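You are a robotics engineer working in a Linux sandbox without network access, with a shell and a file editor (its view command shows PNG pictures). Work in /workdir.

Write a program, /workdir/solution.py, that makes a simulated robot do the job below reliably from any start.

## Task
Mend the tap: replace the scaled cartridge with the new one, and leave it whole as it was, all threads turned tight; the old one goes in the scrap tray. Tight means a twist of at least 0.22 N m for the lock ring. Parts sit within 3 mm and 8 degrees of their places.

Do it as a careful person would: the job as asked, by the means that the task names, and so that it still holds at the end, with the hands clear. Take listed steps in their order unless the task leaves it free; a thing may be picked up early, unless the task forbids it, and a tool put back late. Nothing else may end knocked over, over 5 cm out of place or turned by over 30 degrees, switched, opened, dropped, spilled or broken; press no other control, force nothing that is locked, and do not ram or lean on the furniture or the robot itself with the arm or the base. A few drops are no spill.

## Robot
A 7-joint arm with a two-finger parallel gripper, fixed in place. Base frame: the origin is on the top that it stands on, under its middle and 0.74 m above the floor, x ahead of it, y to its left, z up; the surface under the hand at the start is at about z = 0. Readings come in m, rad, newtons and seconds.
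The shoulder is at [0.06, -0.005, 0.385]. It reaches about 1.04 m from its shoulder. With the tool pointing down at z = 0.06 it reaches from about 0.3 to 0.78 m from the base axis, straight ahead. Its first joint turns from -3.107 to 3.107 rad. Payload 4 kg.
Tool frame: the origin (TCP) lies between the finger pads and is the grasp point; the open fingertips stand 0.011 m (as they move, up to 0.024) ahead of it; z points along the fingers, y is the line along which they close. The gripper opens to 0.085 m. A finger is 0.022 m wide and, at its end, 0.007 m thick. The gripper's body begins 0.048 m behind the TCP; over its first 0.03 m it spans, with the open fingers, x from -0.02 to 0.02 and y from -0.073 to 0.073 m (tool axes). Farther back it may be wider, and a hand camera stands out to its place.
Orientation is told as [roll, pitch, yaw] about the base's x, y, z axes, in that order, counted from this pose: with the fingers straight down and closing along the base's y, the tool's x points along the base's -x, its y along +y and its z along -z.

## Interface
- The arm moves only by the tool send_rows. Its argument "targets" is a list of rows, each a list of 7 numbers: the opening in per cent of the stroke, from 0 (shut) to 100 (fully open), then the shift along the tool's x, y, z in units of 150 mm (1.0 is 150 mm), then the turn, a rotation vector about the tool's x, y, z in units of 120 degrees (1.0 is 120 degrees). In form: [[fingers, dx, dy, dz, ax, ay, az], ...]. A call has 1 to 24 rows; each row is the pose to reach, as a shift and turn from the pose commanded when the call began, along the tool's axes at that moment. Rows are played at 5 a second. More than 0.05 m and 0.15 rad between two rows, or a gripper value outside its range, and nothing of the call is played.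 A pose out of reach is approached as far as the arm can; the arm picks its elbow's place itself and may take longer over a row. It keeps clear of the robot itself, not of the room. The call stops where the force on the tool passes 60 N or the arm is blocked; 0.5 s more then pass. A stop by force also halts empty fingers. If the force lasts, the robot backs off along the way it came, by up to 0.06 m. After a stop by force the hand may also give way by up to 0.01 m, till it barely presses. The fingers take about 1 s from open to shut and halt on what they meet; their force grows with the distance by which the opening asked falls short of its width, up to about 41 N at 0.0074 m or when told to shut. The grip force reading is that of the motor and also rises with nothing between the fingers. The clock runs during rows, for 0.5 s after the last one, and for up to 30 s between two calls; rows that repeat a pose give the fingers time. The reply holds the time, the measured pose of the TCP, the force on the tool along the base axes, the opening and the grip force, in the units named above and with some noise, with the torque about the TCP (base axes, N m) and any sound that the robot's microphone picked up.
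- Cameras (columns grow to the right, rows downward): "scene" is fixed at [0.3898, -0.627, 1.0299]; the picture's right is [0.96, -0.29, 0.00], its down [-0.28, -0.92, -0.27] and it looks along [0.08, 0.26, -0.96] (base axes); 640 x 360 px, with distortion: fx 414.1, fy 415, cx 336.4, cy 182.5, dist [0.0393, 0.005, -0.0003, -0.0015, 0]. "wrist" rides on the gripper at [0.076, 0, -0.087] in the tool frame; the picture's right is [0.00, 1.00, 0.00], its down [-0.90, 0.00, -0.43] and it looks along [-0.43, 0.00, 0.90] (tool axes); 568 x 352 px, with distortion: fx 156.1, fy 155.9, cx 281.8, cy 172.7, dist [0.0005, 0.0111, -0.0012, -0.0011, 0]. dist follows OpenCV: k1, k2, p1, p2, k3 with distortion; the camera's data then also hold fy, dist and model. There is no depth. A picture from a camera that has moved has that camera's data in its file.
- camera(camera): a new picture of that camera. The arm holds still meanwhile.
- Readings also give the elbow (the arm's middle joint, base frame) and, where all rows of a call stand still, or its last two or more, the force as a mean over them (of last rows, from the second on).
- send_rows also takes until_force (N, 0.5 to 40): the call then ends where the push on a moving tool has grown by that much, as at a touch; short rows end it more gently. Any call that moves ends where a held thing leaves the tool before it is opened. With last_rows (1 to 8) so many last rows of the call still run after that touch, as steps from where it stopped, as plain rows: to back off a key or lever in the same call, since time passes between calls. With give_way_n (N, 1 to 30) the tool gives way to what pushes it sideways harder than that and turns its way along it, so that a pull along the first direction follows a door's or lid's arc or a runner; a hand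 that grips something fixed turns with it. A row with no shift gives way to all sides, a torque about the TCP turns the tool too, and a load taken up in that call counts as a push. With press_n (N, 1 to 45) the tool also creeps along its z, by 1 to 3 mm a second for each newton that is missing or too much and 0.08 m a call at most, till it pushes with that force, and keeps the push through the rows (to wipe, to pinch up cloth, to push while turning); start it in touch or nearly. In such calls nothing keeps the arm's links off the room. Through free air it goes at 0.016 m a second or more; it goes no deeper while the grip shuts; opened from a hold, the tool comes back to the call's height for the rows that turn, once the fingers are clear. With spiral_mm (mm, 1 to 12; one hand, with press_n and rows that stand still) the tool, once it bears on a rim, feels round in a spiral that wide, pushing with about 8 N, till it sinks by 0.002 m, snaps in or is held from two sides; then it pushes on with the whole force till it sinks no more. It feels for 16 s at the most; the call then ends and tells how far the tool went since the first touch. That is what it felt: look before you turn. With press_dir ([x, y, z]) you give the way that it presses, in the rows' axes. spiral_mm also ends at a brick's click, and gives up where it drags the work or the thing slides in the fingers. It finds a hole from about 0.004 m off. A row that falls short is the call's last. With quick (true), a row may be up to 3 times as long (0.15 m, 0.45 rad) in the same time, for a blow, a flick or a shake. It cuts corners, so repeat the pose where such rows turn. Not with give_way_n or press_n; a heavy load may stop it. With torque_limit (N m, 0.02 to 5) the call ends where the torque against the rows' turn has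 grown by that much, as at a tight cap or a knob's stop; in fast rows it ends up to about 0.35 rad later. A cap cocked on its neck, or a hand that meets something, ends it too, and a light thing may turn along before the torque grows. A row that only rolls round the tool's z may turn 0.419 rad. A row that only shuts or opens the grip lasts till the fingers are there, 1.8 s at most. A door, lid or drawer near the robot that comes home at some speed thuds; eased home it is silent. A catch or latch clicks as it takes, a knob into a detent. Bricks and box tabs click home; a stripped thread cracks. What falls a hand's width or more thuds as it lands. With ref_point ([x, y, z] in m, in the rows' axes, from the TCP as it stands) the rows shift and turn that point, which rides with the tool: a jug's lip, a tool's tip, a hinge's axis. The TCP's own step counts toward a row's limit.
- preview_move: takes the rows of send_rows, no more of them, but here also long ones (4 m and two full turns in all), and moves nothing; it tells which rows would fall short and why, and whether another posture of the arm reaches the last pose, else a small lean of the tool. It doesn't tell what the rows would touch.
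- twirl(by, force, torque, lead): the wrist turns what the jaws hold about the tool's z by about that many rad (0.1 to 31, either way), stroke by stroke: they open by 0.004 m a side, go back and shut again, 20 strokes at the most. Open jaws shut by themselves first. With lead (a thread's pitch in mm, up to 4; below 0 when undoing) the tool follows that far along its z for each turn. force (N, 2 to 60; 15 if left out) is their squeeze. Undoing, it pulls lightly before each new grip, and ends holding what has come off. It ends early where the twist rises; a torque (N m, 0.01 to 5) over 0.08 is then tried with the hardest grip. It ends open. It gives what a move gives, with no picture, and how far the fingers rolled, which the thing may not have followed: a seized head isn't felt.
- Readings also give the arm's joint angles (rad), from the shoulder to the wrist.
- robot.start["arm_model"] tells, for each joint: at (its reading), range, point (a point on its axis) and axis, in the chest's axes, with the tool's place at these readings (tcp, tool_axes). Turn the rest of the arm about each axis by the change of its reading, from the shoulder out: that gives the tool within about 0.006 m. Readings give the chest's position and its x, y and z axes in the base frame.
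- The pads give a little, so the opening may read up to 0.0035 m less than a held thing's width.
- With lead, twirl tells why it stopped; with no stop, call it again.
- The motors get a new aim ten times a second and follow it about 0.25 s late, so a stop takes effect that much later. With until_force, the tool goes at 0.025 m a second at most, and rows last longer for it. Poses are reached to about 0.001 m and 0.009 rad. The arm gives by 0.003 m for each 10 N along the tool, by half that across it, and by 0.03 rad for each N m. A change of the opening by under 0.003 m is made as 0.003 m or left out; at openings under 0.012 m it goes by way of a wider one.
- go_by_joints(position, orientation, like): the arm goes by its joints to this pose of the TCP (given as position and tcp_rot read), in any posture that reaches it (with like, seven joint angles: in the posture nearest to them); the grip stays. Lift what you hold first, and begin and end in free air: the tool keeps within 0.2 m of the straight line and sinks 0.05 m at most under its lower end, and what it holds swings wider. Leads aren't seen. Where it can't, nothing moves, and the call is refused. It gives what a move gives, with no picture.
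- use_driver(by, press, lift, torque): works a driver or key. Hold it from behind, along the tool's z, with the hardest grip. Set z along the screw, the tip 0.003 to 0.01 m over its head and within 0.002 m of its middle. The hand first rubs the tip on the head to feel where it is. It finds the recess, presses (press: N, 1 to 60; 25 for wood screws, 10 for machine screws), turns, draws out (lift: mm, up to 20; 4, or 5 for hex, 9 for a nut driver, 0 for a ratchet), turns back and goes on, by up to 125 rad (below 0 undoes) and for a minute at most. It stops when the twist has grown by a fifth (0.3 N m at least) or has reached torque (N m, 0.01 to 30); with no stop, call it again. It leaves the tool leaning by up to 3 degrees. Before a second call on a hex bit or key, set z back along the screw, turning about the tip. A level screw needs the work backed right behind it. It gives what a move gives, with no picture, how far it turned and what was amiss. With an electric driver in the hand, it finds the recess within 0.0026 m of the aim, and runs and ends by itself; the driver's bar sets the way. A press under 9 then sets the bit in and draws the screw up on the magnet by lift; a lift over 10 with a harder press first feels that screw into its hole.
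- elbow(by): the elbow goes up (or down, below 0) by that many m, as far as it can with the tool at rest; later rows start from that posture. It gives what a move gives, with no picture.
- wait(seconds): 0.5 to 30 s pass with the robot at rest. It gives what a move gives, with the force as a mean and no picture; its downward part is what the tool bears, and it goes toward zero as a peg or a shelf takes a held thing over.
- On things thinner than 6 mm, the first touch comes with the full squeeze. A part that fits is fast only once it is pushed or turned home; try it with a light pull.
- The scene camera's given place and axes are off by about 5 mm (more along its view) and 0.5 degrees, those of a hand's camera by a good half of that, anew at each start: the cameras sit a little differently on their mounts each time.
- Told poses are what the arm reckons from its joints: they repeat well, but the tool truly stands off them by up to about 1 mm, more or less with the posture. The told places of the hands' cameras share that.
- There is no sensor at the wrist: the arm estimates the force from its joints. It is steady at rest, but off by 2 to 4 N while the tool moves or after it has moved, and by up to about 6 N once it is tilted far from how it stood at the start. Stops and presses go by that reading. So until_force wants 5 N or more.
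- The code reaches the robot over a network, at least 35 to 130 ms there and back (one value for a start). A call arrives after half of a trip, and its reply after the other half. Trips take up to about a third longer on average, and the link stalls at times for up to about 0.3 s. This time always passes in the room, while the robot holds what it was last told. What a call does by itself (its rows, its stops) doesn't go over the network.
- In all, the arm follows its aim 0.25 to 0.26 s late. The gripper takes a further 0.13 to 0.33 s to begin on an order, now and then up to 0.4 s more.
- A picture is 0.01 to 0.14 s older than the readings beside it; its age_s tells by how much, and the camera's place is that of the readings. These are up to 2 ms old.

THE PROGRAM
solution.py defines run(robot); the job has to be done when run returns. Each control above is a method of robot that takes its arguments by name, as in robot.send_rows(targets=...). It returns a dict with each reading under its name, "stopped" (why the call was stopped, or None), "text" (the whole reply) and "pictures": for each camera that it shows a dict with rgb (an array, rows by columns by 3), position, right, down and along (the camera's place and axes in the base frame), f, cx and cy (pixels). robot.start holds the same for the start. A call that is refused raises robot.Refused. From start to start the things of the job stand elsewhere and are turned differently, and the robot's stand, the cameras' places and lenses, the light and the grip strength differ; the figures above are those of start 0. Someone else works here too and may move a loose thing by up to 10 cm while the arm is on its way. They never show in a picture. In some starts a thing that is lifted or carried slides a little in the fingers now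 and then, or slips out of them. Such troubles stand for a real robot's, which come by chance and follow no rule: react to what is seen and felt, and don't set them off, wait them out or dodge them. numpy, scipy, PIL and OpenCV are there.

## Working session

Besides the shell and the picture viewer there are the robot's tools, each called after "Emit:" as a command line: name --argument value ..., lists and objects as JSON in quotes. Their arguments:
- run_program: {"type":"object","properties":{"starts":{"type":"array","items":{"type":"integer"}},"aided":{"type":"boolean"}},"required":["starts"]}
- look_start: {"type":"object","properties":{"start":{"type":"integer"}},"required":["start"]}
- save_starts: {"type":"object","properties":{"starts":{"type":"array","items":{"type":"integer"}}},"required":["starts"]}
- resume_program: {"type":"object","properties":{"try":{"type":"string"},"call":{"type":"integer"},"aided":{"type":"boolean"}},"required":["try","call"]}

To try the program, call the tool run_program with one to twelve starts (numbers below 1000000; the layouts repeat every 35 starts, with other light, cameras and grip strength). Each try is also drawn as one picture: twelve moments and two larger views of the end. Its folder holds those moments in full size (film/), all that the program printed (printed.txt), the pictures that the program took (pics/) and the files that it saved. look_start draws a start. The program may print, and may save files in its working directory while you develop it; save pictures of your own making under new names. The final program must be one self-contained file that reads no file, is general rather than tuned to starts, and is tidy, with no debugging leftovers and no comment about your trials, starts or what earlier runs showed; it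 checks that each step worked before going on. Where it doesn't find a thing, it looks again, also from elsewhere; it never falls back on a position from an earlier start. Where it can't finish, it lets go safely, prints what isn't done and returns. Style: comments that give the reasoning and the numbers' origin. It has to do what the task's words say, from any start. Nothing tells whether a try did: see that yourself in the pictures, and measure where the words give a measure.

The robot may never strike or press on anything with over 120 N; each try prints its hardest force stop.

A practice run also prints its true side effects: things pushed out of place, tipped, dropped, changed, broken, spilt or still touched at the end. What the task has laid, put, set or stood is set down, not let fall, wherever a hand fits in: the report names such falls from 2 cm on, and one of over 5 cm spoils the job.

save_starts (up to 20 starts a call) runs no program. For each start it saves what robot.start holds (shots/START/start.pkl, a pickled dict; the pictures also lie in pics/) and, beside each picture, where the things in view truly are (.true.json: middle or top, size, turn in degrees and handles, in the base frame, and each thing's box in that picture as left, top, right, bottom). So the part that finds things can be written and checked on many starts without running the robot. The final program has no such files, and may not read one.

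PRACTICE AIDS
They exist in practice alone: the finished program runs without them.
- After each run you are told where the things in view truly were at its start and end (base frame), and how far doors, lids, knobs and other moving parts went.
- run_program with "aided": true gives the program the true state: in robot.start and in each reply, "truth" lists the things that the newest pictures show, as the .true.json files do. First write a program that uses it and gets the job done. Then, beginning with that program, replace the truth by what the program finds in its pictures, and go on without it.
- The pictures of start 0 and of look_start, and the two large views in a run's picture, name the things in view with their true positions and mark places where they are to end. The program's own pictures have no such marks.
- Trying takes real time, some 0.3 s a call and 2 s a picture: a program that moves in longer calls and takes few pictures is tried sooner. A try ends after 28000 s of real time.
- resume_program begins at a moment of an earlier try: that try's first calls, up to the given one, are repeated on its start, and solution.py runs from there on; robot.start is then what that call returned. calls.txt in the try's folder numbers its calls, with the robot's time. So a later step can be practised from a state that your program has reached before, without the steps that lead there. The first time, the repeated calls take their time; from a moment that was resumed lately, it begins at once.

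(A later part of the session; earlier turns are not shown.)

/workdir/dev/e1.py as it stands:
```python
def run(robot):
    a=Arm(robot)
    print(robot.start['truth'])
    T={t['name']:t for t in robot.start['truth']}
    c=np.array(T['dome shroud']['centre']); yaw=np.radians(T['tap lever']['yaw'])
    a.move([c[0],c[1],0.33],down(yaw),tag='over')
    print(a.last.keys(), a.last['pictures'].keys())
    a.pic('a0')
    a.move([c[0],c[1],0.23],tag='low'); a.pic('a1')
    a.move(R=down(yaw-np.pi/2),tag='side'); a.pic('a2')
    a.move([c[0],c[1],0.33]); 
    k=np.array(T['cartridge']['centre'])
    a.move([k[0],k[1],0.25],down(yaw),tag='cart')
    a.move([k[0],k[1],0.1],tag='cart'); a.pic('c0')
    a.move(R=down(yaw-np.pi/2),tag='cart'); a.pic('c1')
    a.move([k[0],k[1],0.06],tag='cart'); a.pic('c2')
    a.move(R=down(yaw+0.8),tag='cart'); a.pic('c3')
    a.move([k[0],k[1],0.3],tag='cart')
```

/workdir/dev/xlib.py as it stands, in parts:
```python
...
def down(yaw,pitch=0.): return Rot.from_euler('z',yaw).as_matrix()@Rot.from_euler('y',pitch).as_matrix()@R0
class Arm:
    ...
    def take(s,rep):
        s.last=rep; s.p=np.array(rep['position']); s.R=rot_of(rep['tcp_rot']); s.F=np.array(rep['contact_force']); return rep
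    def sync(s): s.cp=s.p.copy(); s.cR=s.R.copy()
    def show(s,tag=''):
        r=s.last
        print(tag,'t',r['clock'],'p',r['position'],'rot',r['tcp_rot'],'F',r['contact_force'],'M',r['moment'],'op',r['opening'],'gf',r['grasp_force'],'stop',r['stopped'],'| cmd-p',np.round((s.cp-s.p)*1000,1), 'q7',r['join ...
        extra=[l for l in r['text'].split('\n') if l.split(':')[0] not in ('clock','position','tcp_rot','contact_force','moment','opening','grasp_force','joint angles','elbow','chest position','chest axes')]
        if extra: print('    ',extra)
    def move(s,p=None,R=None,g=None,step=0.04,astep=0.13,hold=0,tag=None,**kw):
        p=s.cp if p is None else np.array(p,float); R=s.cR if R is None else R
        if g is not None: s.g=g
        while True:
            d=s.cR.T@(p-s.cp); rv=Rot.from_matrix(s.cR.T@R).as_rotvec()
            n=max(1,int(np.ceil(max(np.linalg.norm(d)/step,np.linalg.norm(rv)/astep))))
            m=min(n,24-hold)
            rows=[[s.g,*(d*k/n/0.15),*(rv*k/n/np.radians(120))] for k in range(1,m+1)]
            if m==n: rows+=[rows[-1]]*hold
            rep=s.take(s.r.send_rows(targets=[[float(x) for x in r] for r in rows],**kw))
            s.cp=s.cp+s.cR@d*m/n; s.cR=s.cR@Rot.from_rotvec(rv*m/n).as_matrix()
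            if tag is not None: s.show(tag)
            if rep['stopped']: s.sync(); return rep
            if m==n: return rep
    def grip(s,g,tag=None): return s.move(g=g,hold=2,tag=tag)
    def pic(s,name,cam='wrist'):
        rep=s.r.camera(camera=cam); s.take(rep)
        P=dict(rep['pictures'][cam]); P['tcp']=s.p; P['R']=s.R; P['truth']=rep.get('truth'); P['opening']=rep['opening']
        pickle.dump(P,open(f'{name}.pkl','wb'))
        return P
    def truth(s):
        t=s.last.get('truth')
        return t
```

Emit:
run_program --starts '[19]' --aided true

```text
start 19: the program crashed; ended at 1 s after 2 calls; force stops 0; side effects: none; picture: runs/004_start19/film.png
truly, at the start (base frame, m): mixer tap middle [0.241, -0.319, 0.083], turned -9.0 degrees; cartridge middle [0.465, -0.33, 0.043], turned -54.0 degrees; dome shroud middle [0.27, -0.323, 0.158], turned -9.0 degrees; tap lever middle [0.239, -0.318, 0.188], turned -9.0 degrees; scrap tray top [0.657, -0.312, 0.013], turned -1.0 degrees; mixer tap kit board middle [0.336, -0.324, 0.005], turned -1.0 degrees
truly, at the end (base frame, m): mixer tap middle [0.241, -0.319, 0.083], turned -9.0 degrees; cartridge middle [0.465, -0.33, 0.043], turned -54.0 degrees; dome shroud middle [0.27, -0.323, 0.158], turned -9.0 degrees; tap lever middle [0.239, -0.318, 0.188], turned -9.0 degrees; scrap tray top [0.657, -0.312, 0.013], turned -1.0 degrees; mixer tap kit board middle [0.336, -0.324, 0.005], turned -1.0 degrees; mixer tap leaflet middle [0.393, -0.005, 0.133], turned -1.0 degrees
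[{'name': 'mixer tap', 'centre': [0.241, -0.319, 0.083], 'size': [0.24, 0.17, 0.148], 'yaw': -9.0, 'tilt': 0, 'foot_top_z': [0.009, 0.157]}, {'name': 'cartridge', 'centre': [0.465, -0.33, 0.043], 'size': [0.035, 0.038, 0.068], 'yaw': -54.0, 'tilt': 0, 'foot_top_z': [0.009, 0.077]}, {'name': 'dome shroud', 'centre': [0.27, -0.323, 0.158], 'size': [0.055, 0.055, 0.026], 'yaw': -9.0, 'tilt': 0, 'foot_top_z': [0.145, 0.172]}, {'name': 'tap lever', 'centre': [0.239, -0.318, 0.188], 'size': [0.111, 0.047, 0.029], 'yaw': -9.0, 'tilt': 0, 'foot_top_z': [0.173, 0.202]}, {'name': 'scrap tray', 'top': [0.657, -0.312, 0.013], 'size': [0.102, 0.122], 'yaw': -1.0}, {'name': 'mixer tap kit board', 'centre': [0.336, -0.324, 0.005], 'size': [0.84, 0.3, 0.009], 'yaw': -1.0, 'tilt': 0, 'foot_top_z': [0.0, 0.009]}]
over t 1.1 p [0.2697, -0.3224, 0.3297] rot [-0.002, -0.002, -0.155] F [0.3, 0.7, -2.0] M [-0.07, 0.03, 0.01] op 0.0851 gf 0.3 stop None | cmd-p [ 0.3 -0.6  0.3] q7 -2.264
     ["joints allow a turn about the tool's z of: [0.873, -6.283]"]
dict_keys(['stopped', 'text', 'clock', 'position', 'tcp_rot', 'contact_force', 'moment', 'opening', 'grasp_force', 'joint angles', 'elbow', "joints allow a turn about the tool's z of", 'chest position', 'chest axes', 'truth', 'pictures']) dict_keys([])
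Traceback (most recent call last):
  File "solution.py", line 47, in run
    a.pic('a0')
    ~~~~~^^^^^^
  File "solution.py", line 33, in pic
    rep=s.r.camera(camera=cam); s.take(rep)
                                ~~~~~~^^^^^
  File "solution.py", line 10, in take
    s.last=rep; s.p=np.array(rep['position']); s.R=rot_of(rep['tcp_rot']); s.F=np.array(rep['contact_force']); return rep
                             ~~~^^^^^^^^^^^^
KeyError: 'position'
```

```bash
cd /workdir; python3 - <<'E'
s=open('dev/xlib.py').read()
s=s.replace("rep=s.r.camera(camera=cam); s.take(rep)","rep=s.r.camera(camera=cam)\n        if not s.n: print({k:v for k,v in rep.items() if k not in ('pictures','truth')}); s.n=1")
s=s.replace("P['opening']=rep['opening']","P['opening']=s.last['opening']")
open('dev/xlib.py','w').write(s)
E
sed -i "s/    print(robot.start\['truth'\])//" dev/e1.py
cat dev/xlib.py dev/e1.py > solution.py
```

```text
(no output)
```

Emit:
run_program --starts '[19]' --aided true

```text
start 19: the program ran to its end; ended at 22 s after 17 calls; force stops 0; side effects: none; picture: runs/005_start19/film.png
truly, at the start (base frame, m): mixer tap middle [0.241, -0.319, 0.083], turned -9.0 degrees; cartridge middle [0.465, -0.33, 0.043], turned -54.0 degrees; dome shroud middle [0.27, -0.323, 0.158], turned -9.0 degrees; tap lever middle [0.239, -0.318, 0.188], turned -9.0 degrees; scrap tray top [0.657, -0.312, 0.013], turned -1.0 degrees; mixer tap kit board middle [0.336, -0.324, 0.005], turned -1.0 degrees
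truly, at the end (base frame, m): mixer tap middle [0.241, -0.319, 0.083], turned -9.0 degrees; cartridge middle [0.465, -0.33, 0.043], turned -54.0 degrees; dome shroud middle [0.27, -0.323, 0.158], turned -9.0 degrees; tap lever middle [0.239, -0.318, 0.188], turned -9.0 degrees; scrap tray top [0.657, -0.312, 0.013], turned -1.0 degrees; mixer tap kit board middle [0.336, -0.324, 0.005], turned -1.0 degrees; scrap tray middle [0.657, -0.312, 0.023], turned -1.0 degrees; mixer tap leaflet middle [0.393, -0.005, 0.133], turned -1.0 degrees
, -1.2] M [-0.07, 0.06, -0.02] op 0.0851 gf 0.3 stop None | cmd-p [-0.2 -0.5 -0.7] q7 -2.271
     ["joints allow a turn about the tool's z of: [0.873, -6.283]"]
dict_keys(['stopped', 'text', 'clock', 'position', 'tcp_rot', 'contact_force', 'moment', 'opening', 'grasp_force', 'joint angles', 'elbow', "joints allow a turn about the tool's z of", 'chest position', 'chest axes', 'truth', 'pictures']) dict_keys([])
{'stopped': None, 'text': 'taken', 'taken': ''}
low t 2.3 p [0.2701, -0.3225, 0.2294] rot [0.004, 0.003, -0.159] F [-0.1, 0.3, -0.7] M [-0.13, 0.04, 0.03] op 0.0851 gf 0.0 stop None | cmd-p [-0.1 -0.5  0.6] q7 -2.248
     ["joints allow a turn about the tool's z of: [1.92, -6.283]"]
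side t 5.5 p [0.2705, -0.3231, 0.2305] rot [0.002, -0.002, -1.732] F [-1.2, -0.7, -1.2] M [-0.08, -0.17, 0.09] op 0.0851 gf 0.1 stop None | cmd-p [-0.5  0.1 -0.5] q7 -3.06
     ["joints allow a turn about the tool's z of: [0.349, -6.283]"]
cart t 9.9 p [0.4652, -0.3296, 0.2494] rot [0.0, 0.003, -0.156] F [-1.2, -0.3, -0.1] M [-0.08, -0.2, -0.06] op 0.0851 gf 0.1 stop None | cmd-p [-0.2 -0.4  0.6] q7 -2.033
     ["joints allow a turn about the tool's z of: [1.222, -6.283]"]
cart t 11.3 p [0.4652, -0.3297, 0.0994] rot [0.002, 0.004, -0.159] F [0.6, -0.4, -1.0] M [-0.06, 0.11, 0.04] op 0.0851 gf 0.1 stop None | cmd-p [-0.2 -0.3  0.6] q7 -1.897
     ["joints allow a turn about the tool's z of: [1.222, -6.283]"]
cart t 14.6 p [0.4653, -0.33, 0.0999] rot [0.0, 0.002, -1.533] F [-0.6, -2.1, -1.3] M [0.14, -0.09, 0.01] op 0.0851 gf 0.1 stop None | cmd-p [-0.3  0.   0.1] q7 -3.061
     ['out of reach, approached as far as the arm can: row 12 (row 12: joint 7 at its end (1 is at the shoulder); short by 0.0 m and 0.07 rad)', "joints allow a turn about the tool's z of: [0.0, -6.283]"]
cart t 15.6 p [0.4653, -0.3298, 0.0595] rot [0.0, 0.003, -1.531] F [-0.4, 0.6, -0.6] M [-0.15, 0.0, 0.03] op 0.0851 gf 0.1 stop None | cmd-p [-0.3 -0.2  0.5] q7 -3.053
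     ["joints allow a turn about the tool's z of: [0.0, -6.109]"]
cart t 20.1 p [0.4657, -0.3296, 0.0594] rot [0.005, 0.002, 0.84] F [0.5, -0.5, -1.7] M [-0.12, 0.16, -0.01] op 0.0851 gf 0.1 stop None | cmd-p [-0.7 -0.4  0.6] q7 -0.693
     ["joints allow a turn about the tool's z of: [2.269, -5.411]"]
cart t 22.0 p [0.4652, -0.3298, 0.3003] rot [0.003, 0.003, 0.836] F [-1.3, -1.6, -0.6] M [0.06, -0.19, -0.03] op 0.0851 gf 0.0 stop None | cmd-p [-0.2 -0.2 -0.3] q7 -0.817
     ["joints allow a turn about the tool's z of: [2.269, -5.411]"]
```

```bash
cd /workdir; ls runs/005_start19 runs/005_start19/*/ | head -60; cat runs/005_start19/calls.txt | cut -c1-150 | head -20; cat > dev/view.py <<'E'
import sys,pickle,cv2,numpy as np
# usage: view.py out scale x0 y0 x1 y1 ncols files...
out=sys.argv[1]; sc=float(sys.argv[2]); x0,y0,x1,y1,nc=map(int,sys.argv[3:8])
ims=[]
for f in sys.argv[8:]:
    im=pickle.load(open(f,'rb'))['rgb'][...,::-1] if f.endswith('pkl') else cv2.imread(f)
    im=cv2.resize(np.ascontiguousarray(im[y0:y1,x0:x1]),None,fx=sc,fy=sc,interpolation=cv2.INTER_CUBIC)
    cv2.putText(im,f.split('/')[-1],(3,14),0,0.5,(0,255,255),1); ims.append(im)
while len(ims)%nc: ims.append(ims[0]*0)
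cv2.imwrite(out,np.vstack([np.hstack(ims[i:i+nc]) for i in range(0,len(ims),nc)]))
E
d=runs/005_start19; python3 dev/view.py pics/z.png 2.6 182 70 382 270 3 $d/a1.pkl $d/a2.pkl $d/c0.pkl $d/c1.pkl $d/c2.pkl $d/c3.pkl
```

```text
runs/005_start19:
a0.pkl
a1.pkl
a2.pkl
c0.pkl
c1.pkl
c2.pkl
c3.pkl
calls.txt
film
film.png
pics
printed.txt
solution.py

runs/005_start19/film/:
00_0s.png
01_0s.png
02_6s.png
03_6s.png
04_6s.png
05_11s.png
06_11s.png
07_20s.png
08_20s.png
09_20s.png
10_22s.png
11_22s.png

runs/005_start19/pics/:
000_scene.json
000_scene.png
000_wrist.json
000_wrist.png
002_wrist.json
002_wrist.png
004_wrist.json
004_wrist.png
007_wrist.json
007_wrist.png
012_wrist.json
012_wrist.png
014_wrist.json
014_wrist.png
016_wrist.json
016_wrist.png
019_wrist.json
019_wrist.png
1 1.1 s send_rows
2 1.2 s camera
3 2.3 s send_rows
4 2.4 s camera
5 5.5 s send_rows
6 5.6 s camera
7 6.8 s send_rows
8 9.9 s send_rows
9 11.3 s send_rows
10 11.3 s camera
11 14.6 s send_rows
12 14.7 s camera
13 15.6 s send_rows
14 15.7 s camera
15 20.1 s send_rows
16 20.1 s camera
17 22.0 s send_rows
```

View /workdir/pics/z.png

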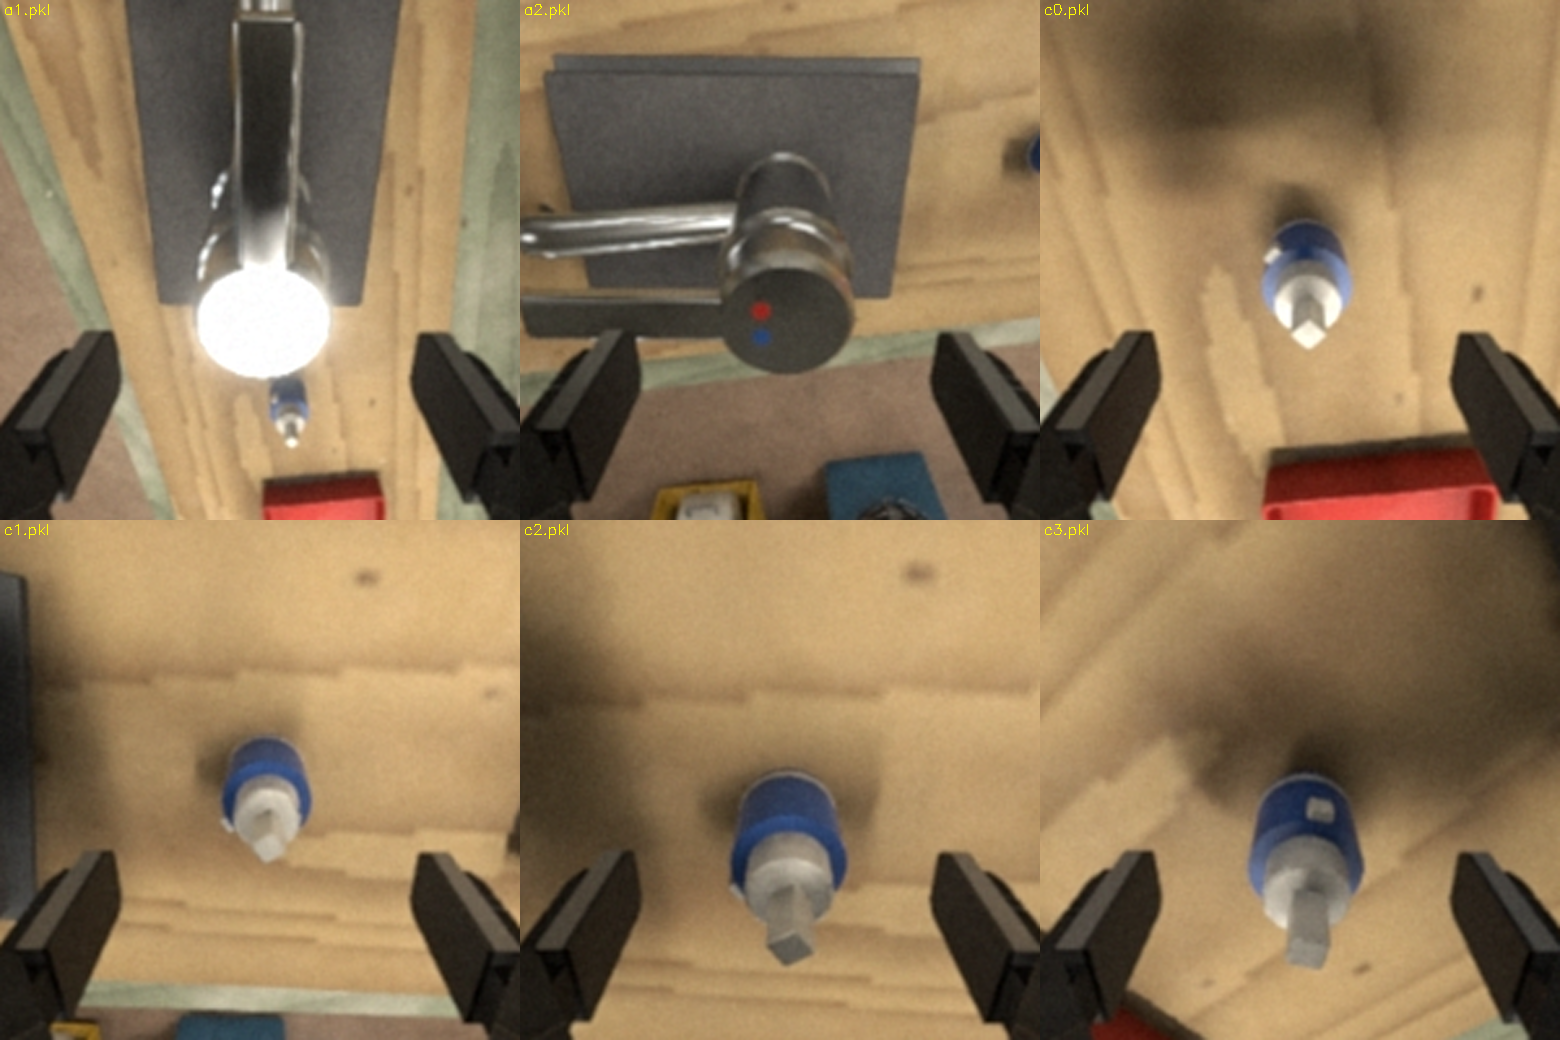

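```bash
cd /workdir; python3 - <<'E'
s=open('dev/xlib.py').read()
s=s.replace("'chest axes')]","'chest axes',\"joints allow a turn about the tool's z of\")]")
s=s.replace("    def truth(s):","""    def tr(s,*names):
        rep=s.r.camera(camera='wrist')
        for t in rep['truth']:
            if not names or any(n in t['name'] for n in names): print('   T',{k:v for k,v in t.items()})
    def truth(s):""")
open('dev/xlib.py','w').write(s)
E
cat > dev/e2.py <<'E'
def run(robot):
    a=Arm(robot)
    T={t['name']:t for t in robot.start['truth']}
    c=np.array(T['dome shroud']['centre']); yaw=np.radians(T['tap lever']['yaw'])
    X,Y=c[:2]
    a.move([X,Y,0.33],down(yaw))
    a.move([X,Y,0.198],tag='at')
    a.grip(0,tag='grip'); a.pic('g0')
    for k in range(6):
        a.move(a.cp+[0,0,0.003],tag='pull')
    a.move([X,Y,0.26],tag='up'); a.pic('g1'); a.tr('lever','shroud','ring','cart')
    a.move([X-0.05,Y+0.15,0.26]); a.move([X-0.05,Y+0.15,0.06],tag='down')
    a.move([X-0.05,Y+0.15,0.0],until_force=6,tag='set')
    a.grip(100,tag='open'); a.move(a.cp+[0,0,0.05]); a.pic('l0'); a.tr('lever')
    a.move([X-0.05,Y+0.15,0.26]); a.move([X,Y,0.26]); a.move([X,Y,0.2]); a.pic('s0')
    a.move(R=down(yaw+1.57)); a.pic('s1');  a.tr('lever','shroud','ring','cart')
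    a.move([X,Y,0.171],tag='at'); a.pic('s2')
    a.grip(0,tag='grip')
    a.move(a.cp+[0,0,0.003],tag='pull')
    a.move(a.cp+[0,0,0.003],tag='pull')
    a.tr('shroud')
E
cat dev/xlib.py dev/e2.py > solution.py
```

```text
(no output)
```

Emit:
run_program --starts '[19]' --aided true

```text
start 19: the program ran to its end; ended at 37 s after 33 calls; force stops 0; side effects: none; picture: runs/006_start19/film.png
truly, at the start (base frame, m): mixer tap middle [0.241, -0.319, 0.083], turned -9.0 degrees; cartridge middle [0.465, -0.33, 0.043], turned -54.0 degrees; dome shroud middle [0.27, -0.323, 0.158], turned -9.0 degrees; tap lever middle [0.239, -0.318, 0.188], turned -9.0 degrees; scrap tray top [0.657, -0.312, 0.013], turned -1.0 degrees; mixer tap kit board middle [0.336, -0.324, 0.005], turned -1.0 degrees
truly, at the end (base frame, m): mixer tap middle [0.241, -0.319, 0.083], turned -9.0 degrees; cartridge middle [0.465, -0.33, 0.043], turned -54.0 degrees; dome shroud middle [0.27, -0.323, 0.158], turned -9.0 degrees; tap lever middle [0.192, -0.159, 0.017], turned -7.0 degrees; scaled cartridge middle [0.27, -0.325, 0.157], turned -9.0 degrees; scrap tray top [0.657, -0.312, 0.013], turned -1.0 degrees; mixer tap kit board middle [0.336, -0.324, 0.005], turned -1.0 degrees; mixer tap leaflet middle [0.393, -0.005, 0.133], turned -1.0 degrees; scrap tray middle [0.657, -0.312, 0.023], turned -1.0 degrees
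 'foot_top_z': [0.145, 0.172]}
   T {'name': 'tap lever', 'centre': [0.238, -0.318, 0.249], 'size': [0.111, 0.047, 0.029], 'yaw': -9.0, 'tilt': 0, 'foot_top_z': [0.235, 0.264]}
down t 14.1 p [0.2221, -0.1744, 0.11] rot [0.009, 0.007, -0.157] F [0.4, -1.1, -3.1] M [0.17, 0.12, 0.03] op 0.0462 gf 36.7 stop None | cmd-p [ -2.1   1.4 -50. ] q7 -3.077
     ['out of reach, approached as far as the arm can: row 4 (row 4: joint 4, 7 at its end (1 is at the shoulder); short by 0.011 m and 0.0 rad)']
set t 20.2 p [0.2212, -0.1737, 0.0509] rot [0.007, 0.007, -0.157] F [0.3, 0.2, -1.9] M [-0.14, 0.08, 0.07] op 0.0462 gf 36.0 stop None | cmd-p [ -1.2   0.7 -50.9] q7 -1.463
open t 22.1 p [0.2211, -0.1738, 0.0509] rot [0.007, 0.007, -0.157] F [-0.3, 0.3, -0.9] M [-0.08, 0.0, 0.12] op 0.0851 gf 0.1 stop None | cmd-p [ -1.1   0.8 -50.9] q7 -1.463
     ['mean force: [-0.38, 0.03, -1.06]']
   T {'name': 'tap lever', 'centre': [0.192, -0.159, 0.017], 'size': [0.111, 0.047, 0.029], 'yaw': -7.0, 'tilt': 37, 'foot_top_z': [-0.023, 0.056]}
   T {'name': 'cartridge', 'centre': [0.465, -0.33, 0.043], 'size': [0.035, 0.038, 0.068], 'yaw': -54.0, 'tilt': 0, 'foot_top_z': [0.009, 0.077]}
   T {'name': 'dome shroud', 'centre': [0.27, -0.323, 0.158], 'size': [0.055, 0.055, 0.026], 'yaw': -9.0, 'tilt': 0, 'foot_top_z': [0.145, 0.172]}
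   T {'name': 'tap lever', 'centre': [0.192, -0.159, 0.017], 'size': [0.111, 0.047, 0.029], 'yaw': -7.0, 'tilt': 37, 'foot_top_z': [-0.023, 0.056]}
   T {'name': 'scaled cartridge', 'centre': [0.27, -0.325, 0.157], 'size': [0.035, 0.038, 0.068], 'yaw': -9.0, 'tilt': 0, 'foot_top_z': [0.123, 0.191]}
at t 32.9 p [0.2725, -0.3245, 0.22] rot [0.003, -0.007, 1.412] F [-0.4, -0.1, -0.2] M [-0.11, 0.01, 0.08] op 0.0851 gf 0.0 stop None | cmd-p [ -2.5   1.5 -49. ] q7 1.431
grip t 35.5 p [0.2723, -0.3246, 0.2203] rot [0.003, -0.005, 1.412] F [-0.4, -0.1, -0.4] M [-0.08, 0.01, 0.07] op 0.0 gf 29.7 stop None | cmd-p [ -2.3   1.6 -49.3] q7 1.431
     ['mean force: [-0.55, -0.18, -0.36]']
pull t 36.2 p [0.2721, -0.3249, 0.2234] rot [0.003, -0.005, 1.412] F [-0.1, -0.4, -1.2] M [-0.01, 0.0, -0.02] op 0.0 gf 29.9 stop None | cmd-p [ -2.1   1.9 -49.4] q7 1.436
pull t 37.0 p [0.2723, -0.3248, 0.2259] rot [0.003, -0.005, 1.412] F [0.0, -0.1, -1.0] M [-0.05, 0.08, -0.06] op 0.0 gf 29.9 stop None | cmd-p [ -2.3   1.8 -48.9] q7 1.44
   T {'name': 'dome shroud', 'centre': [0.27, -0.323, 0.158], 'size': [0.055, 0.055, 0.026], 'yaw': -9.0, 'tilt': 0, 'foot_top_z': [0.145, 0.172]}
```

```bash
cd /workdir; d=runs/006_start19; head -14 $d/printed.txt | cut -c1-200; python3 dev/view.py pics/z.png 2.6 182 100 382 300 3 $d/g0.pkl $d/g1.pkl $d/l0.pkl $d/s0.pkl $d/s1.pkl $d/s2.pkl
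```

```text
at t 2.5 p [0.2704, -0.3228, 0.1979] rot [0.0, 0.0, -0.155] F [-0.6, 0.9, -0.9] M [-0.32, 0.01, -0.06] op 0.0851 gf 0.1 stop None | cmd-p [-0.4 -0.2  0.1] q7 -2.241
grip t 4.7 p [0.2702, -0.3232, 0.1984] rot [-0.002, -0.002, -0.157] F [0.1, -1.5, -0.7] M [-0.19, -0.06, -0.13] op 0.0462 gf 35.8 stop None | cmd-p [-0.2  0.2 -0.4] q7 -2.239
     ['mean force: [-0.41, -0.45, -0.72]']
{'stopped': None, 'text': 'taken', 'taken': ''}
pull t 5.5 p [0.2702, -0.3232, 0.1984] rot [-0.002, -0.002, -0.157] F [-0.4, -0.9, -5.8] M [-0.25, -0.13, -0.14] op 0.0462 gf 36.3 stop None | cmd-p [-0.2  0.2  2.6] q7 -2.239
pull t 6.2 p [0.2698, -0.3224, 0.2034] rot [-0.002, -0.002, -0.157] F [-0.2, 0.5, -1.0] M [-0.17, 0.08, -0.01] op 0.0462 gf 35.9 stop None | cmd-p [ 0.2 -0.6  0.6] q7 -2.241
     ['heard: pop']
pull t 7.0 p [0.2698, -0.3226, 0.207] rot [-0.004, -0.002, -0.157] F [-0.2, 0.3, -1.6] M [-0.17, 0.06, 0.01] op 0.0462 gf 36.6 stop None | cmd-p [ 0.2 -0.4  0. ] q7 -2.241
pull t 7.7 p [0.2699, -0.3226, 0.2099] rot [-0.004, -0.002, -0.157] F [0.0, -0.3, -1.3] M [-0.02, 0.06, -0.05] op 0.0462 gf 36.1 stop None | cmd-p [ 0.1 -0.4  0.1] q7 -2.241
pull t 8.5 p [0.2699, -0.3226, 0.2127] rot [-0.002, -0.002, -0.157] F [-0.2, -0.3, -1.2] M [0.02, -0.01, -0.07] op 0.0462 gf 36.2 stop None | cmd-p [ 0.1 -0.4  0.3] q7 -2.241
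pull t 9.2 p [0.2699, -0.3222, 0.2155] rot [-0.002, -0.002, -0.157] F [0.0, -0.2, -2.5] M [-0.04, 0.05, -0.15] op 0.0462 gf 36.4 stop None | cmd-p [ 0.1 -0.8  0.5] q7 -2.243
up t 10.2 p [0.27, -0.3229, 0.26] rot [0.0, 0.0, -0.155] F [-0.1, -0.5, -2.5] M [-0.03, -0.02, -0.17] op 0.0462 gf 37.0 stop None | cmd-p [ 0.  -0.1  0. ] q7 -2.248
   T {'name': 'cartridge', 'centre': [0.465, -0.33, 0.043], 'size': [0.035, 0.038, 0.068], 'yaw': -54.0, 'tilt': 0, 'foot_top_z': [0.009, 0.077]}
   T {'name': 'dome shroud', 'centre': [0.27, -0.323, 0.158], 'size': [0.055, 0.055, 0.026], 'yaw': -9.0, 'tilt': 0, 'foot_top_z': [0.145, 0.172]}
```

View /workdir/pics/z.png

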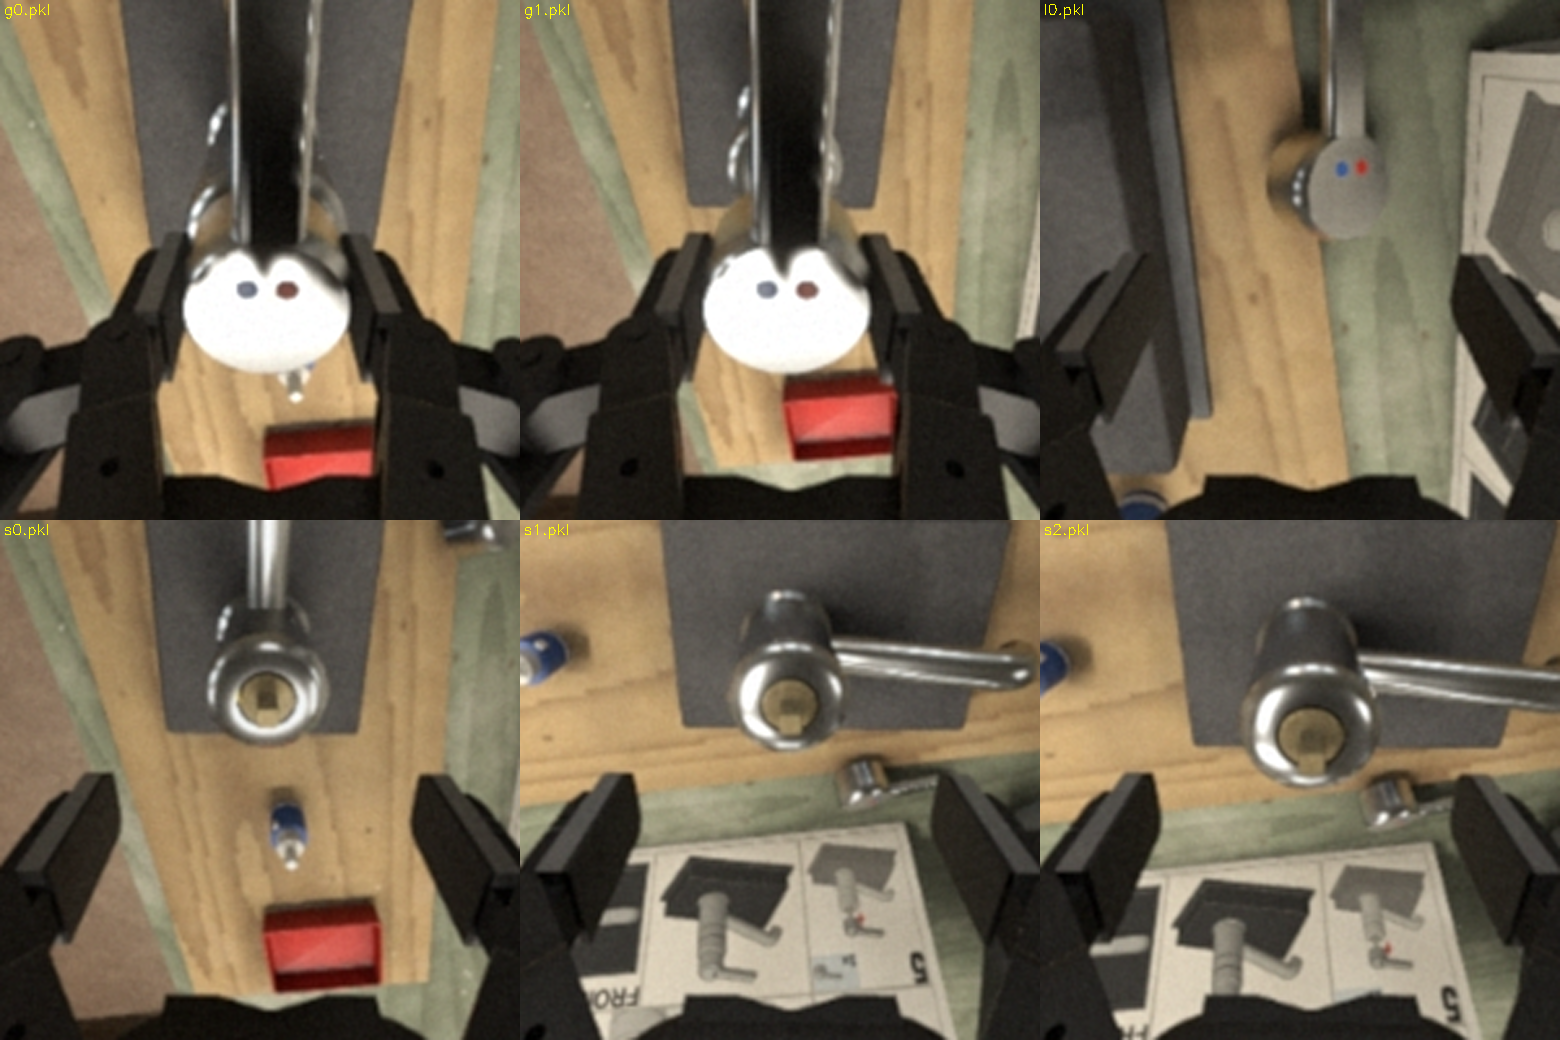

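View /workdir/runs/006_start19/film.png

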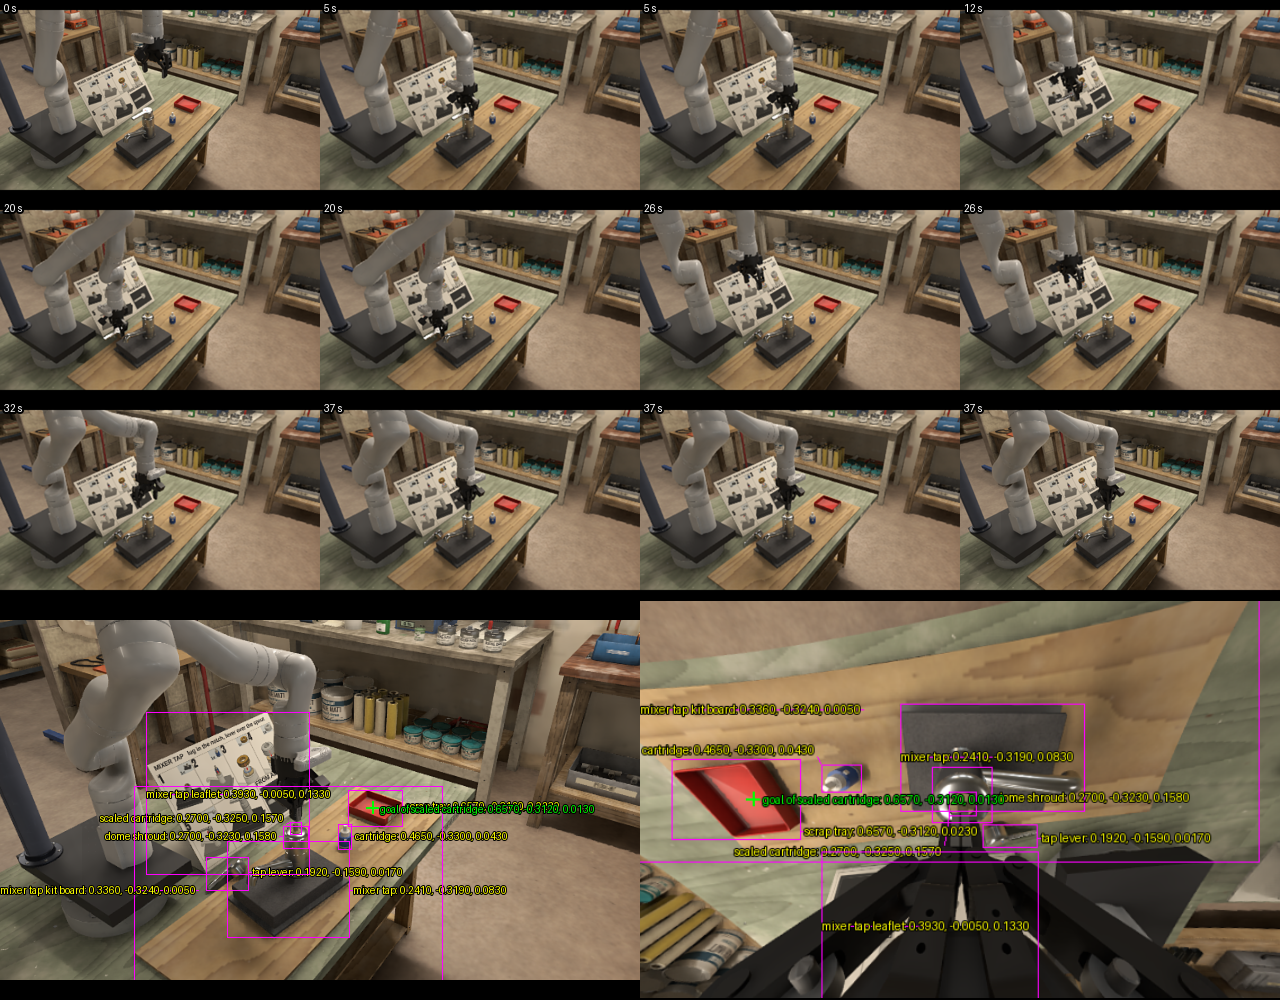

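```bash
cd /workdir; python3 - <<'E'
s=open('dev/xlib.py').read()
s=s.replace("            if rep['stopped']: s.sync(); return rep","            if 'out of reach' in rep['text']: s.show('SHORT'); s.sync(); return rep\n            if rep['stopped']: s.sync(); return rep")
s=s.replace("print('   T',{k:v for k,v in t.items()})","print('   T',t['name'],t.get('centre'),t.get('size'),'yaw',t.get('yaw'),'tilt',t.get('tilt'),t.get('foot_top_z'))")
s=s.replace("        if not s.n: print({k:v for k,v in rep.items() if k not in ('pictures','truth')}); s.n=1\n","")
s=s.replace("    def truth(s):","""    def call(s,name,tag='',**kw):
        s.take(getattr(s.r,name)(**kw)); s.sync(); s.g=min(100,s.last['opening']/0.085*100); s.show(tag or name)
    def truth(s):""")
open('dev/xlib.py','w').write(s)
E
cat > dev/e3.py <<'E'
def run(robot):
    a=Arm(robot)
    T={t['name']:t for t in robot.start['truth']}
    c=np.array(T['dome shroud']['centre']); yaw=np.radians(T['tap lever']['yaw'])
    X,Y=c[:2]
    a.move([X,Y,0.33],down(yaw+1.57))
    a.move([X,Y,0.198],down(yaw+1.57)); a.move(R=down(yaw))
    a.grip(0,tag='grip')
    a.move([X,Y,0.21],step=0.004)
    a.move([X,Y,0.26],tag='up')
    a.move([0.47,-0.42,0.26],down(1.0)); a.move([0.47,-0.42,0.05],tag='down')
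    a.move([0.47,-0.42,0.0],until_force=6,tag='set')
    a.grip(100,tag='open'); a.move(a.cp+[0,0,0.05]); a.pic('l0'); a.tr('lever')
    a.move([0.47,-0.42,0.26]); a.move([X,Y,0.26]); a.move([X,Y,0.2]); a.pic('s0')
    a.move([X,Y,0.168],tag='at'); a.pic('s2')
    a.grip(0,tag='grip')
    a.move(a.cp+[0,0,0.002],tag='pull')
    a.move(a.cp+[0,0,0.002],tag='pull')
    a.tr('shroud')
    a.move(a.cp+[0,0,-0.004],tag='back')
    for k in range(5):
        a.move(R=down(yaw*0+1.0+0.1*(k+1)),tag='turn'); a.tr('shroud')
E
cat dev/xlib.py dev/e3.py > solution.py
```

```text
(no output)
```

Emit:
run_program --starts '[19]' --aided true

```text
start 19: the program ran to its end; ended at 34 s after 34 calls; force stops 0; side effects: mixer dome is still touched; picture: runs/007_start19/film.png
truly, at the start (base frame, m): mixer tap middle [0.241, -0.319, 0.083], turned -9.0 degrees; cartridge middle [0.465, -0.33, 0.043], turned -54.0 degrees; dome shroud middle [0.27, -0.323, 0.158], turned -9.0 degrees; tap lever middle [0.239, -0.318, 0.188], turned -9.0 degrees; scrap tray top [0.657, -0.312, 0.013], turned -1.0 degrees; mixer tap kit board middle [0.336, -0.324, 0.005], turned -1.0 degrees
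truly, at the end (base frame, m): mixer tap middle [0.241, -0.319, 0.083], turned -9.0 degrees; cartridge middle [0.465, -0.33, 0.043], turned -54.0 degrees; dome shroud middle [0.271, -0.324, 0.16], turned 19.0 degrees; tap lever middle [0.453, -0.447, 0.024], turned 57.0 degrees; scaled cartridge middle [0.27, -0.325, 0.157], turned -9.0 degrees; scrap tray top [0.657, -0.312, 0.013], turned -1.0 degrees; mixer tap kit board middle [0.336, -0.324, 0.005], turned -1.0 degrees; mixer tap leaflet middle [0.393, -0.005, 0.133], turned -1.0 degrees; scrap tray middle [0.657, -0.312, 0.023], turned -1.0 degrees
 gf 0.1 stop None | cmd-p [-0.6  1.3  0.2] q7 -1.306
     ['mean force: [-0.45, -0.75, -0.97]']
   T tap lever [0.453, -0.447, 0.024] [0.111, 0.047, 0.029] yaw 57.0 tilt 0 [0.009, 0.038]
at t 25.5 p [0.2703, -0.3246, 0.1682] rot [0.0, -0.003, 1.004] F [-0.3, -0.1, -0.5] M [-0.07, 0.09, 0.09] op 0.0851 gf 0.0 stop None | cmd-p [-0.3  1.6 -0.2] q7 -1.093
grip t 27.5 p [0.2699, -0.3242, 0.1686] rot [0.002, -0.003, 1.004] F [-1.2, 1.8, 0.2] M [-0.07, 0.14, 0.09] op 0.0544 gf 36.0 stop None | cmd-p [ 0.1  1.2 -0.6] q7 -1.093
     ['mean force: [-0.56, 0.67, -0.03]']
pull t 28.2 p [0.2703, -0.3248, 0.1705] rot [0.004, -0.003, 1.004] F [-0.3, 0.5, -0.9] M [0.06, 0.31, -0.02] op 0.0544 gf 36.1 stop None | cmd-p [-0.3  1.8 -0.5] q7 -1.093
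     ['heard: pop']
pull t 29.0 p [0.2705, -0.325, 0.1725] rot [0.0, -0.004, 1.003] F [0.9, -1.4, -2.1] M [0.1, 0.2, -0.11] op 0.0544 gf 36.2 stop None | cmd-p [-0.5  2.  -0.5] q7 -1.093
   T dome shroud [0.271, -0.324, 0.162] [0.055, 0.055, 0.026] yaw -9.0 tilt 0 [0.149, 0.176]
back t 29.8 p [0.2703, -0.3245, 0.1699] rot [0.001, -0.004, 1.003] F [-0.8, 0.2, 0.7] M [0.05, 0.08, -0.03] op 0.0544 gf 36.3 stop None | cmd-p [-0.3  1.5 -1.9] q7 -1.091
turn t 30.6 p [0.2703, -0.3246, 0.1699] rot [0.002, -0.002, 1.099] F [-0.3, -1.2, 1.5] M [0.26, 0.05, -0.08] op 0.0544 gf 35.8 stop None | cmd-p [-0.3  1.6 -1.9] q7 -1.021
   T dome shroud [0.271, -0.324, 0.16] [0.055, 0.055, 0.026] yaw -4.0 tilt 0 [0.146, 0.173]
turn t 31.4 p [0.2704, -0.3246, 0.1699] rot [0.004, 0.0, 1.204] F [0.0, -0.6, 2.4] M [0.13, 0.17, 0.11] op 0.0544 gf 35.8 stop None | cmd-p [-0.4  1.6 -1.9] q7 -0.946
   T dome shroud [0.271, -0.324, 0.16] [0.055, 0.055, 0.026] yaw 2.0 tilt 0 [0.146, 0.173]
turn t 32.2 p [0.2705, -0.3247, 0.1699] rot [0.002, -0.002, 1.306] F [0.3, 1.0, 2.0] M [-0.14, 0.04, 0.1] op 0.0544 gf 36.5 stop None | cmd-p [-0.5  1.7 -1.9] q7 -0.867
   T dome shroud [0.271, -0.324, 0.16] [0.055, 0.055, 0.026] yaw 8.0 tilt 0 [0.146, 0.173]
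turn t 33.0 p [0.2707, -0.3247, 0.1699] rot [0.002, -0.002, 1.405] F [-1.3, 0.1, 2.3] M [-0.04, -0.11, 0.08] op 0.0544 gf 36.0 stop None | cmd-p [-0.7  1.7 -1.9] q7 -0.792
   T dome shroud [0.271, -0.324, 0.16] [0.055, 0.055, 0.026] yaw 14.0 tilt 0 [0.146, 0.173]
turn t 33.8 p [0.2708, -0.3247, 0.1699] rot [0.002, -0.002, 1.503] F [-0.2, -0.4, 2.5] M [0.11, 0.16, 0.07] op 0.0544 gf 36.0 stop None | cmd-p [-0.8  1.7 -1.9] q7 -0.719
   T dome shroud [0.271, -0.324, 0.16] [0.055, 0.055, 0.026] yaw 19.0 tilt 0 [0.146, 0.173]
```

```bash
cd /workdir; d=$(ls -d runs/* | tail -1); head -12 $d/printed.txt | cut -c1-200; tail -1 $d/calls.txt
```

```text
grip t 9.4 p [0.2701, -0.3234, 0.1983] rot [-0.002, 0.002, -0.159] F [0.7, -0.5, -1.1] M [0.01, 0.11, -0.04] op 0.0462 gf 36.5 stop None | cmd-p [-0.1  0.4 -0.3] q7 -2.082
     ['mean force: [0.77, -0.64, -1.27]']
up t 11.5 p [0.2707, -0.3224, 0.2605] rot [-0.002, 0.002, -0.157] F [-0.5, 0.0, -2.1] M [-0.1, 0.02, -0.04] op 0.0462 gf 36.2 stop None | cmd-p [-0.7 -0.6 -0.5] q7 -2.136
down t 15.6 p [0.4701, -0.4198, 0.0505] rot [-0.003, -0.004, 0.995] F [0.1, 0.0, -2.0] M [-0.06, 0.04, -0.01] op 0.0462 gf 36.3 stop None | cmd-p [-0.1 -0.2 -0.5] q7 -1.314
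set t 17.2 p [0.4697, -0.4187, 0.0341] rot [-0.002, -0.004, 0.995] F [-0.6, -0.3, -0.4] M [0.12, -0.07, -0.04] op 0.0462 gf 36.3 stop stopped in row 1: the force on the tool changed by as much as was 
     ["stopped in row 1: the force on the tool changed by as much as was asked; the commanded pose now lies on the row's line, as far along as the tool got"]
open t 19.2 p [0.4703, -0.42, 0.0339] rot [-0.002, -0.002, 1.002] F [-0.5, -1.1, -0.8] M [0.04, -0.06, 0.05] op 0.0851 gf 0.1 stop None | cmd-p [-0.6  1.3  0.2] q7 -1.306
     ['mean force: [-0.45, -0.75, -0.97]']
   T tap lever [0.453, -0.447, 0.024] [0.111, 0.047, 0.029] yaw 57.0 tilt 0 [0.009, 0.038]
at t 25.5 p [0.2703, -0.3246, 0.1682] rot [0.0, -0.003, 1.004] F [-0.3, -0.1, -0.5] M [-0.07, 0.09, 0.09] op 0.0851 gf 0.0 stop None | cmd-p [-0.3  1.6 -0.2] q7 -1.093
grip t 27.5 p [0.2699, -0.3242, 0.1686] rot [0.002, -0.003, 1.004] F [-1.2, 1.8, 0.2] M [-0.07, 0.14, 0.09] op 0.0544 gf 36.0 stop None | cmd-p [ 0.1  1.2 -0.6] q7 -1.093
     ['mean force: [-0.56, 0.67, -0.03]']
34 33.8 s camera
```

```bash
cd /workdir; cat runs/007_start19/calls.txt | sed -n 17,26p; cat > dev/e4.py <<'E'
def run(robot):
    a=Arm(robot); a.g=0
    X,Y=0.2700,-0.3232
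    a.move([X,Y,0.23],tag='up'); a.pic('h0'); a.tr('shroud','ring','scaled')
    P=[0.42,-0.22]
    a.move([*P,0.23]); a.move([*P,0.045],tag='down')
    a.move([*P,0.0],until_force=6,tag='set')
    a.grip(100,tag='open'); a.move(a.cp+[0,0,0.04]); a.pic('l0'); a.tr('shroud')
    a.move([*P,0.25]); a.move([X,Y,0.25]); a.move([X,Y,0.2]); a.pic('r0');  a.tr('ring','scaled')
    a.move([X,Y,0.175]); a.pic('r1')
    a.move(R=down(0.)); a.pic('r2')
    a.move(R=down(2.)); a.pic('r3')
E
cat dev/xlib.py dev/e4.py > solution.py
```

```text
17 24.7 s camera
18 25.5 s send_rows
19 25.5 s camera
20 27.5 s send_rows
21 28.2 s send_rows
22 29.0 s send_rows
23 29.0 s camera
24 29.8 s send_rows
25 30.6 s send_rows
26 30.6 s camera
```

Emit:
resume_program --try "runs/007_start19" --call 22 --aided true

```text
start 19: the program ran to its end; ended at 49 s after 21 calls; force stops 0; side effects: none; picture: runs/008_start19/film.png
truly, at the start (base frame, m): mixer tap middle [0.241, -0.319, 0.083], turned -9.0 degrees; cartridge middle [0.465, -0.33, 0.043], turned -54.0 degrees; dome shroud middle [0.27, -0.323, 0.158], turned -9.0 degrees; tap lever middle [0.239, -0.318, 0.188], turned -9.0 degrees; scrap tray top [0.657, -0.312, 0.013], turned -1.0 degrees; mixer tap kit board middle [0.336, -0.324, 0.005], turned -1.0 degrees
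truly, at the end (base frame, m): mixer tap middle [0.241, -0.319, 0.083], turned -9.0 degrees; cartridge middle [0.465, -0.33, 0.043], turned -54.0 degrees; lock ring middle [0.27, -0.323, 0.155], turned -9.0 degrees; dome shroud middle [0.421, -0.22, 0.022], turned -9.0 degrees; tap lever middle [0.453, -0.447, 0.024], turned 57.0 degrees; scaled cartridge middle [0.27, -0.325, 0.157], turned -9.0 degrees; scrap tray top [0.657, -0.312, 0.013], turned -1.0 degrees; mixer tap kit board middle [0.336, -0.324, 0.005], turned -1.0 degrees; mixer tap leaflet middle [0.393, -0.005, 0.133], turned -1.0 degrees; scrap tray middle [0.657, -0.312, 0.023], turned -1.0 degrees
up t 29.9 p [0.2704, -0.3227, 0.2305] rot [0.002, -0.003, 1.002] F [-0.7, -0.6, -0.5] M [-0.01, -0.03, 0.0] op 0.0544 gf 35.9 stop None | cmd-p [-0.4 -0.5 -0.5] q7 -1.101
   T lock ring [0.27, -0.323, 0.155] [0.047, 0.047, 0.015] yaw -9.0 tilt 0 [0.148, 0.163]
   T dome shroud [0.271, -0.322, 0.22] [0.055, 0.055, 0.026] yaw -9.0 tilt 0 [0.207, 0.233]
   T scaled cartridge [0.27, -0.325, 0.157] [0.035, 0.038, 0.068] yaw -9.0 tilt 0 [0.123, 0.191]
down t 33.1 p [0.4205, -0.2206, 0.0437] rot [0.002, -0.003, 1.002] F [-0.3, -1.8, -1.9] M [0.09, 0.06, -0.01] op 0.0544 gf 35.9 stop None | cmd-p [-0.5  0.6  1.3] q7 -1.552
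set t 34.5 p [0.4199, -0.2202, 0.0325] rot [0.002, -0.003, 1.003] F [-0.2, -1.1, 0.9] M [0.14, 0.22, 0.1] op 0.0544 gf 36.0 stop stopped in row 1: the force on the tool changed by as much as was asked; the commanded pose now lies on the row's line, as far along as the tool got | cmd-p [  0.1   0.2 -32.5] q7 -1.546
     ["stopped in row 1: the force on the tool changed by as much as was asked; the commanded pose now lies on the row's line, as far along as the tool got"]
open t 36.3 p [0.4203, -0.221, 0.0325] rot [0.003, -0.003, 1.003] F [-0.3, -0.9, -0.4] M [0.02, 0.07, 0.16] op 0.0851 gf 0.0 stop None | cmd-p [-0.4  0.8  0. ] q7 -1.545
     ['mean force: [-0.23, -0.85, -0.27]']
   T dome shroud [0.421, -0.22, 0.022] [0.055, 0.055, 0.026] yaw -9.0 tilt 0 [0.009, 0.036]
   T lock ring [0.27, -0.323, 0.155] [0.047, 0.047, 0.015] yaw -9.0 tilt 0 [0.148, 0.163]
   T scaled cartridge [0.27, -0.325, 0.157] [0.035, 0.038, 0.068] yaw -9.0 tilt 0 [0.123, 0.191]
```

```bash
cd /workdir; d=runs/008_start19; python3 dev/view.py pics/z.png 3.6 212 130 352 270 3 $d/h0.pkl $d/l0.pkl $d/r0.pkl $d/r1.pkl $d/r2.pkl $d/r3.pkl; tail -3 $d/calls.txt
```

```text
41 44.7 s camera
42 48.5 s send_rows
43 48.5 s camera
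```

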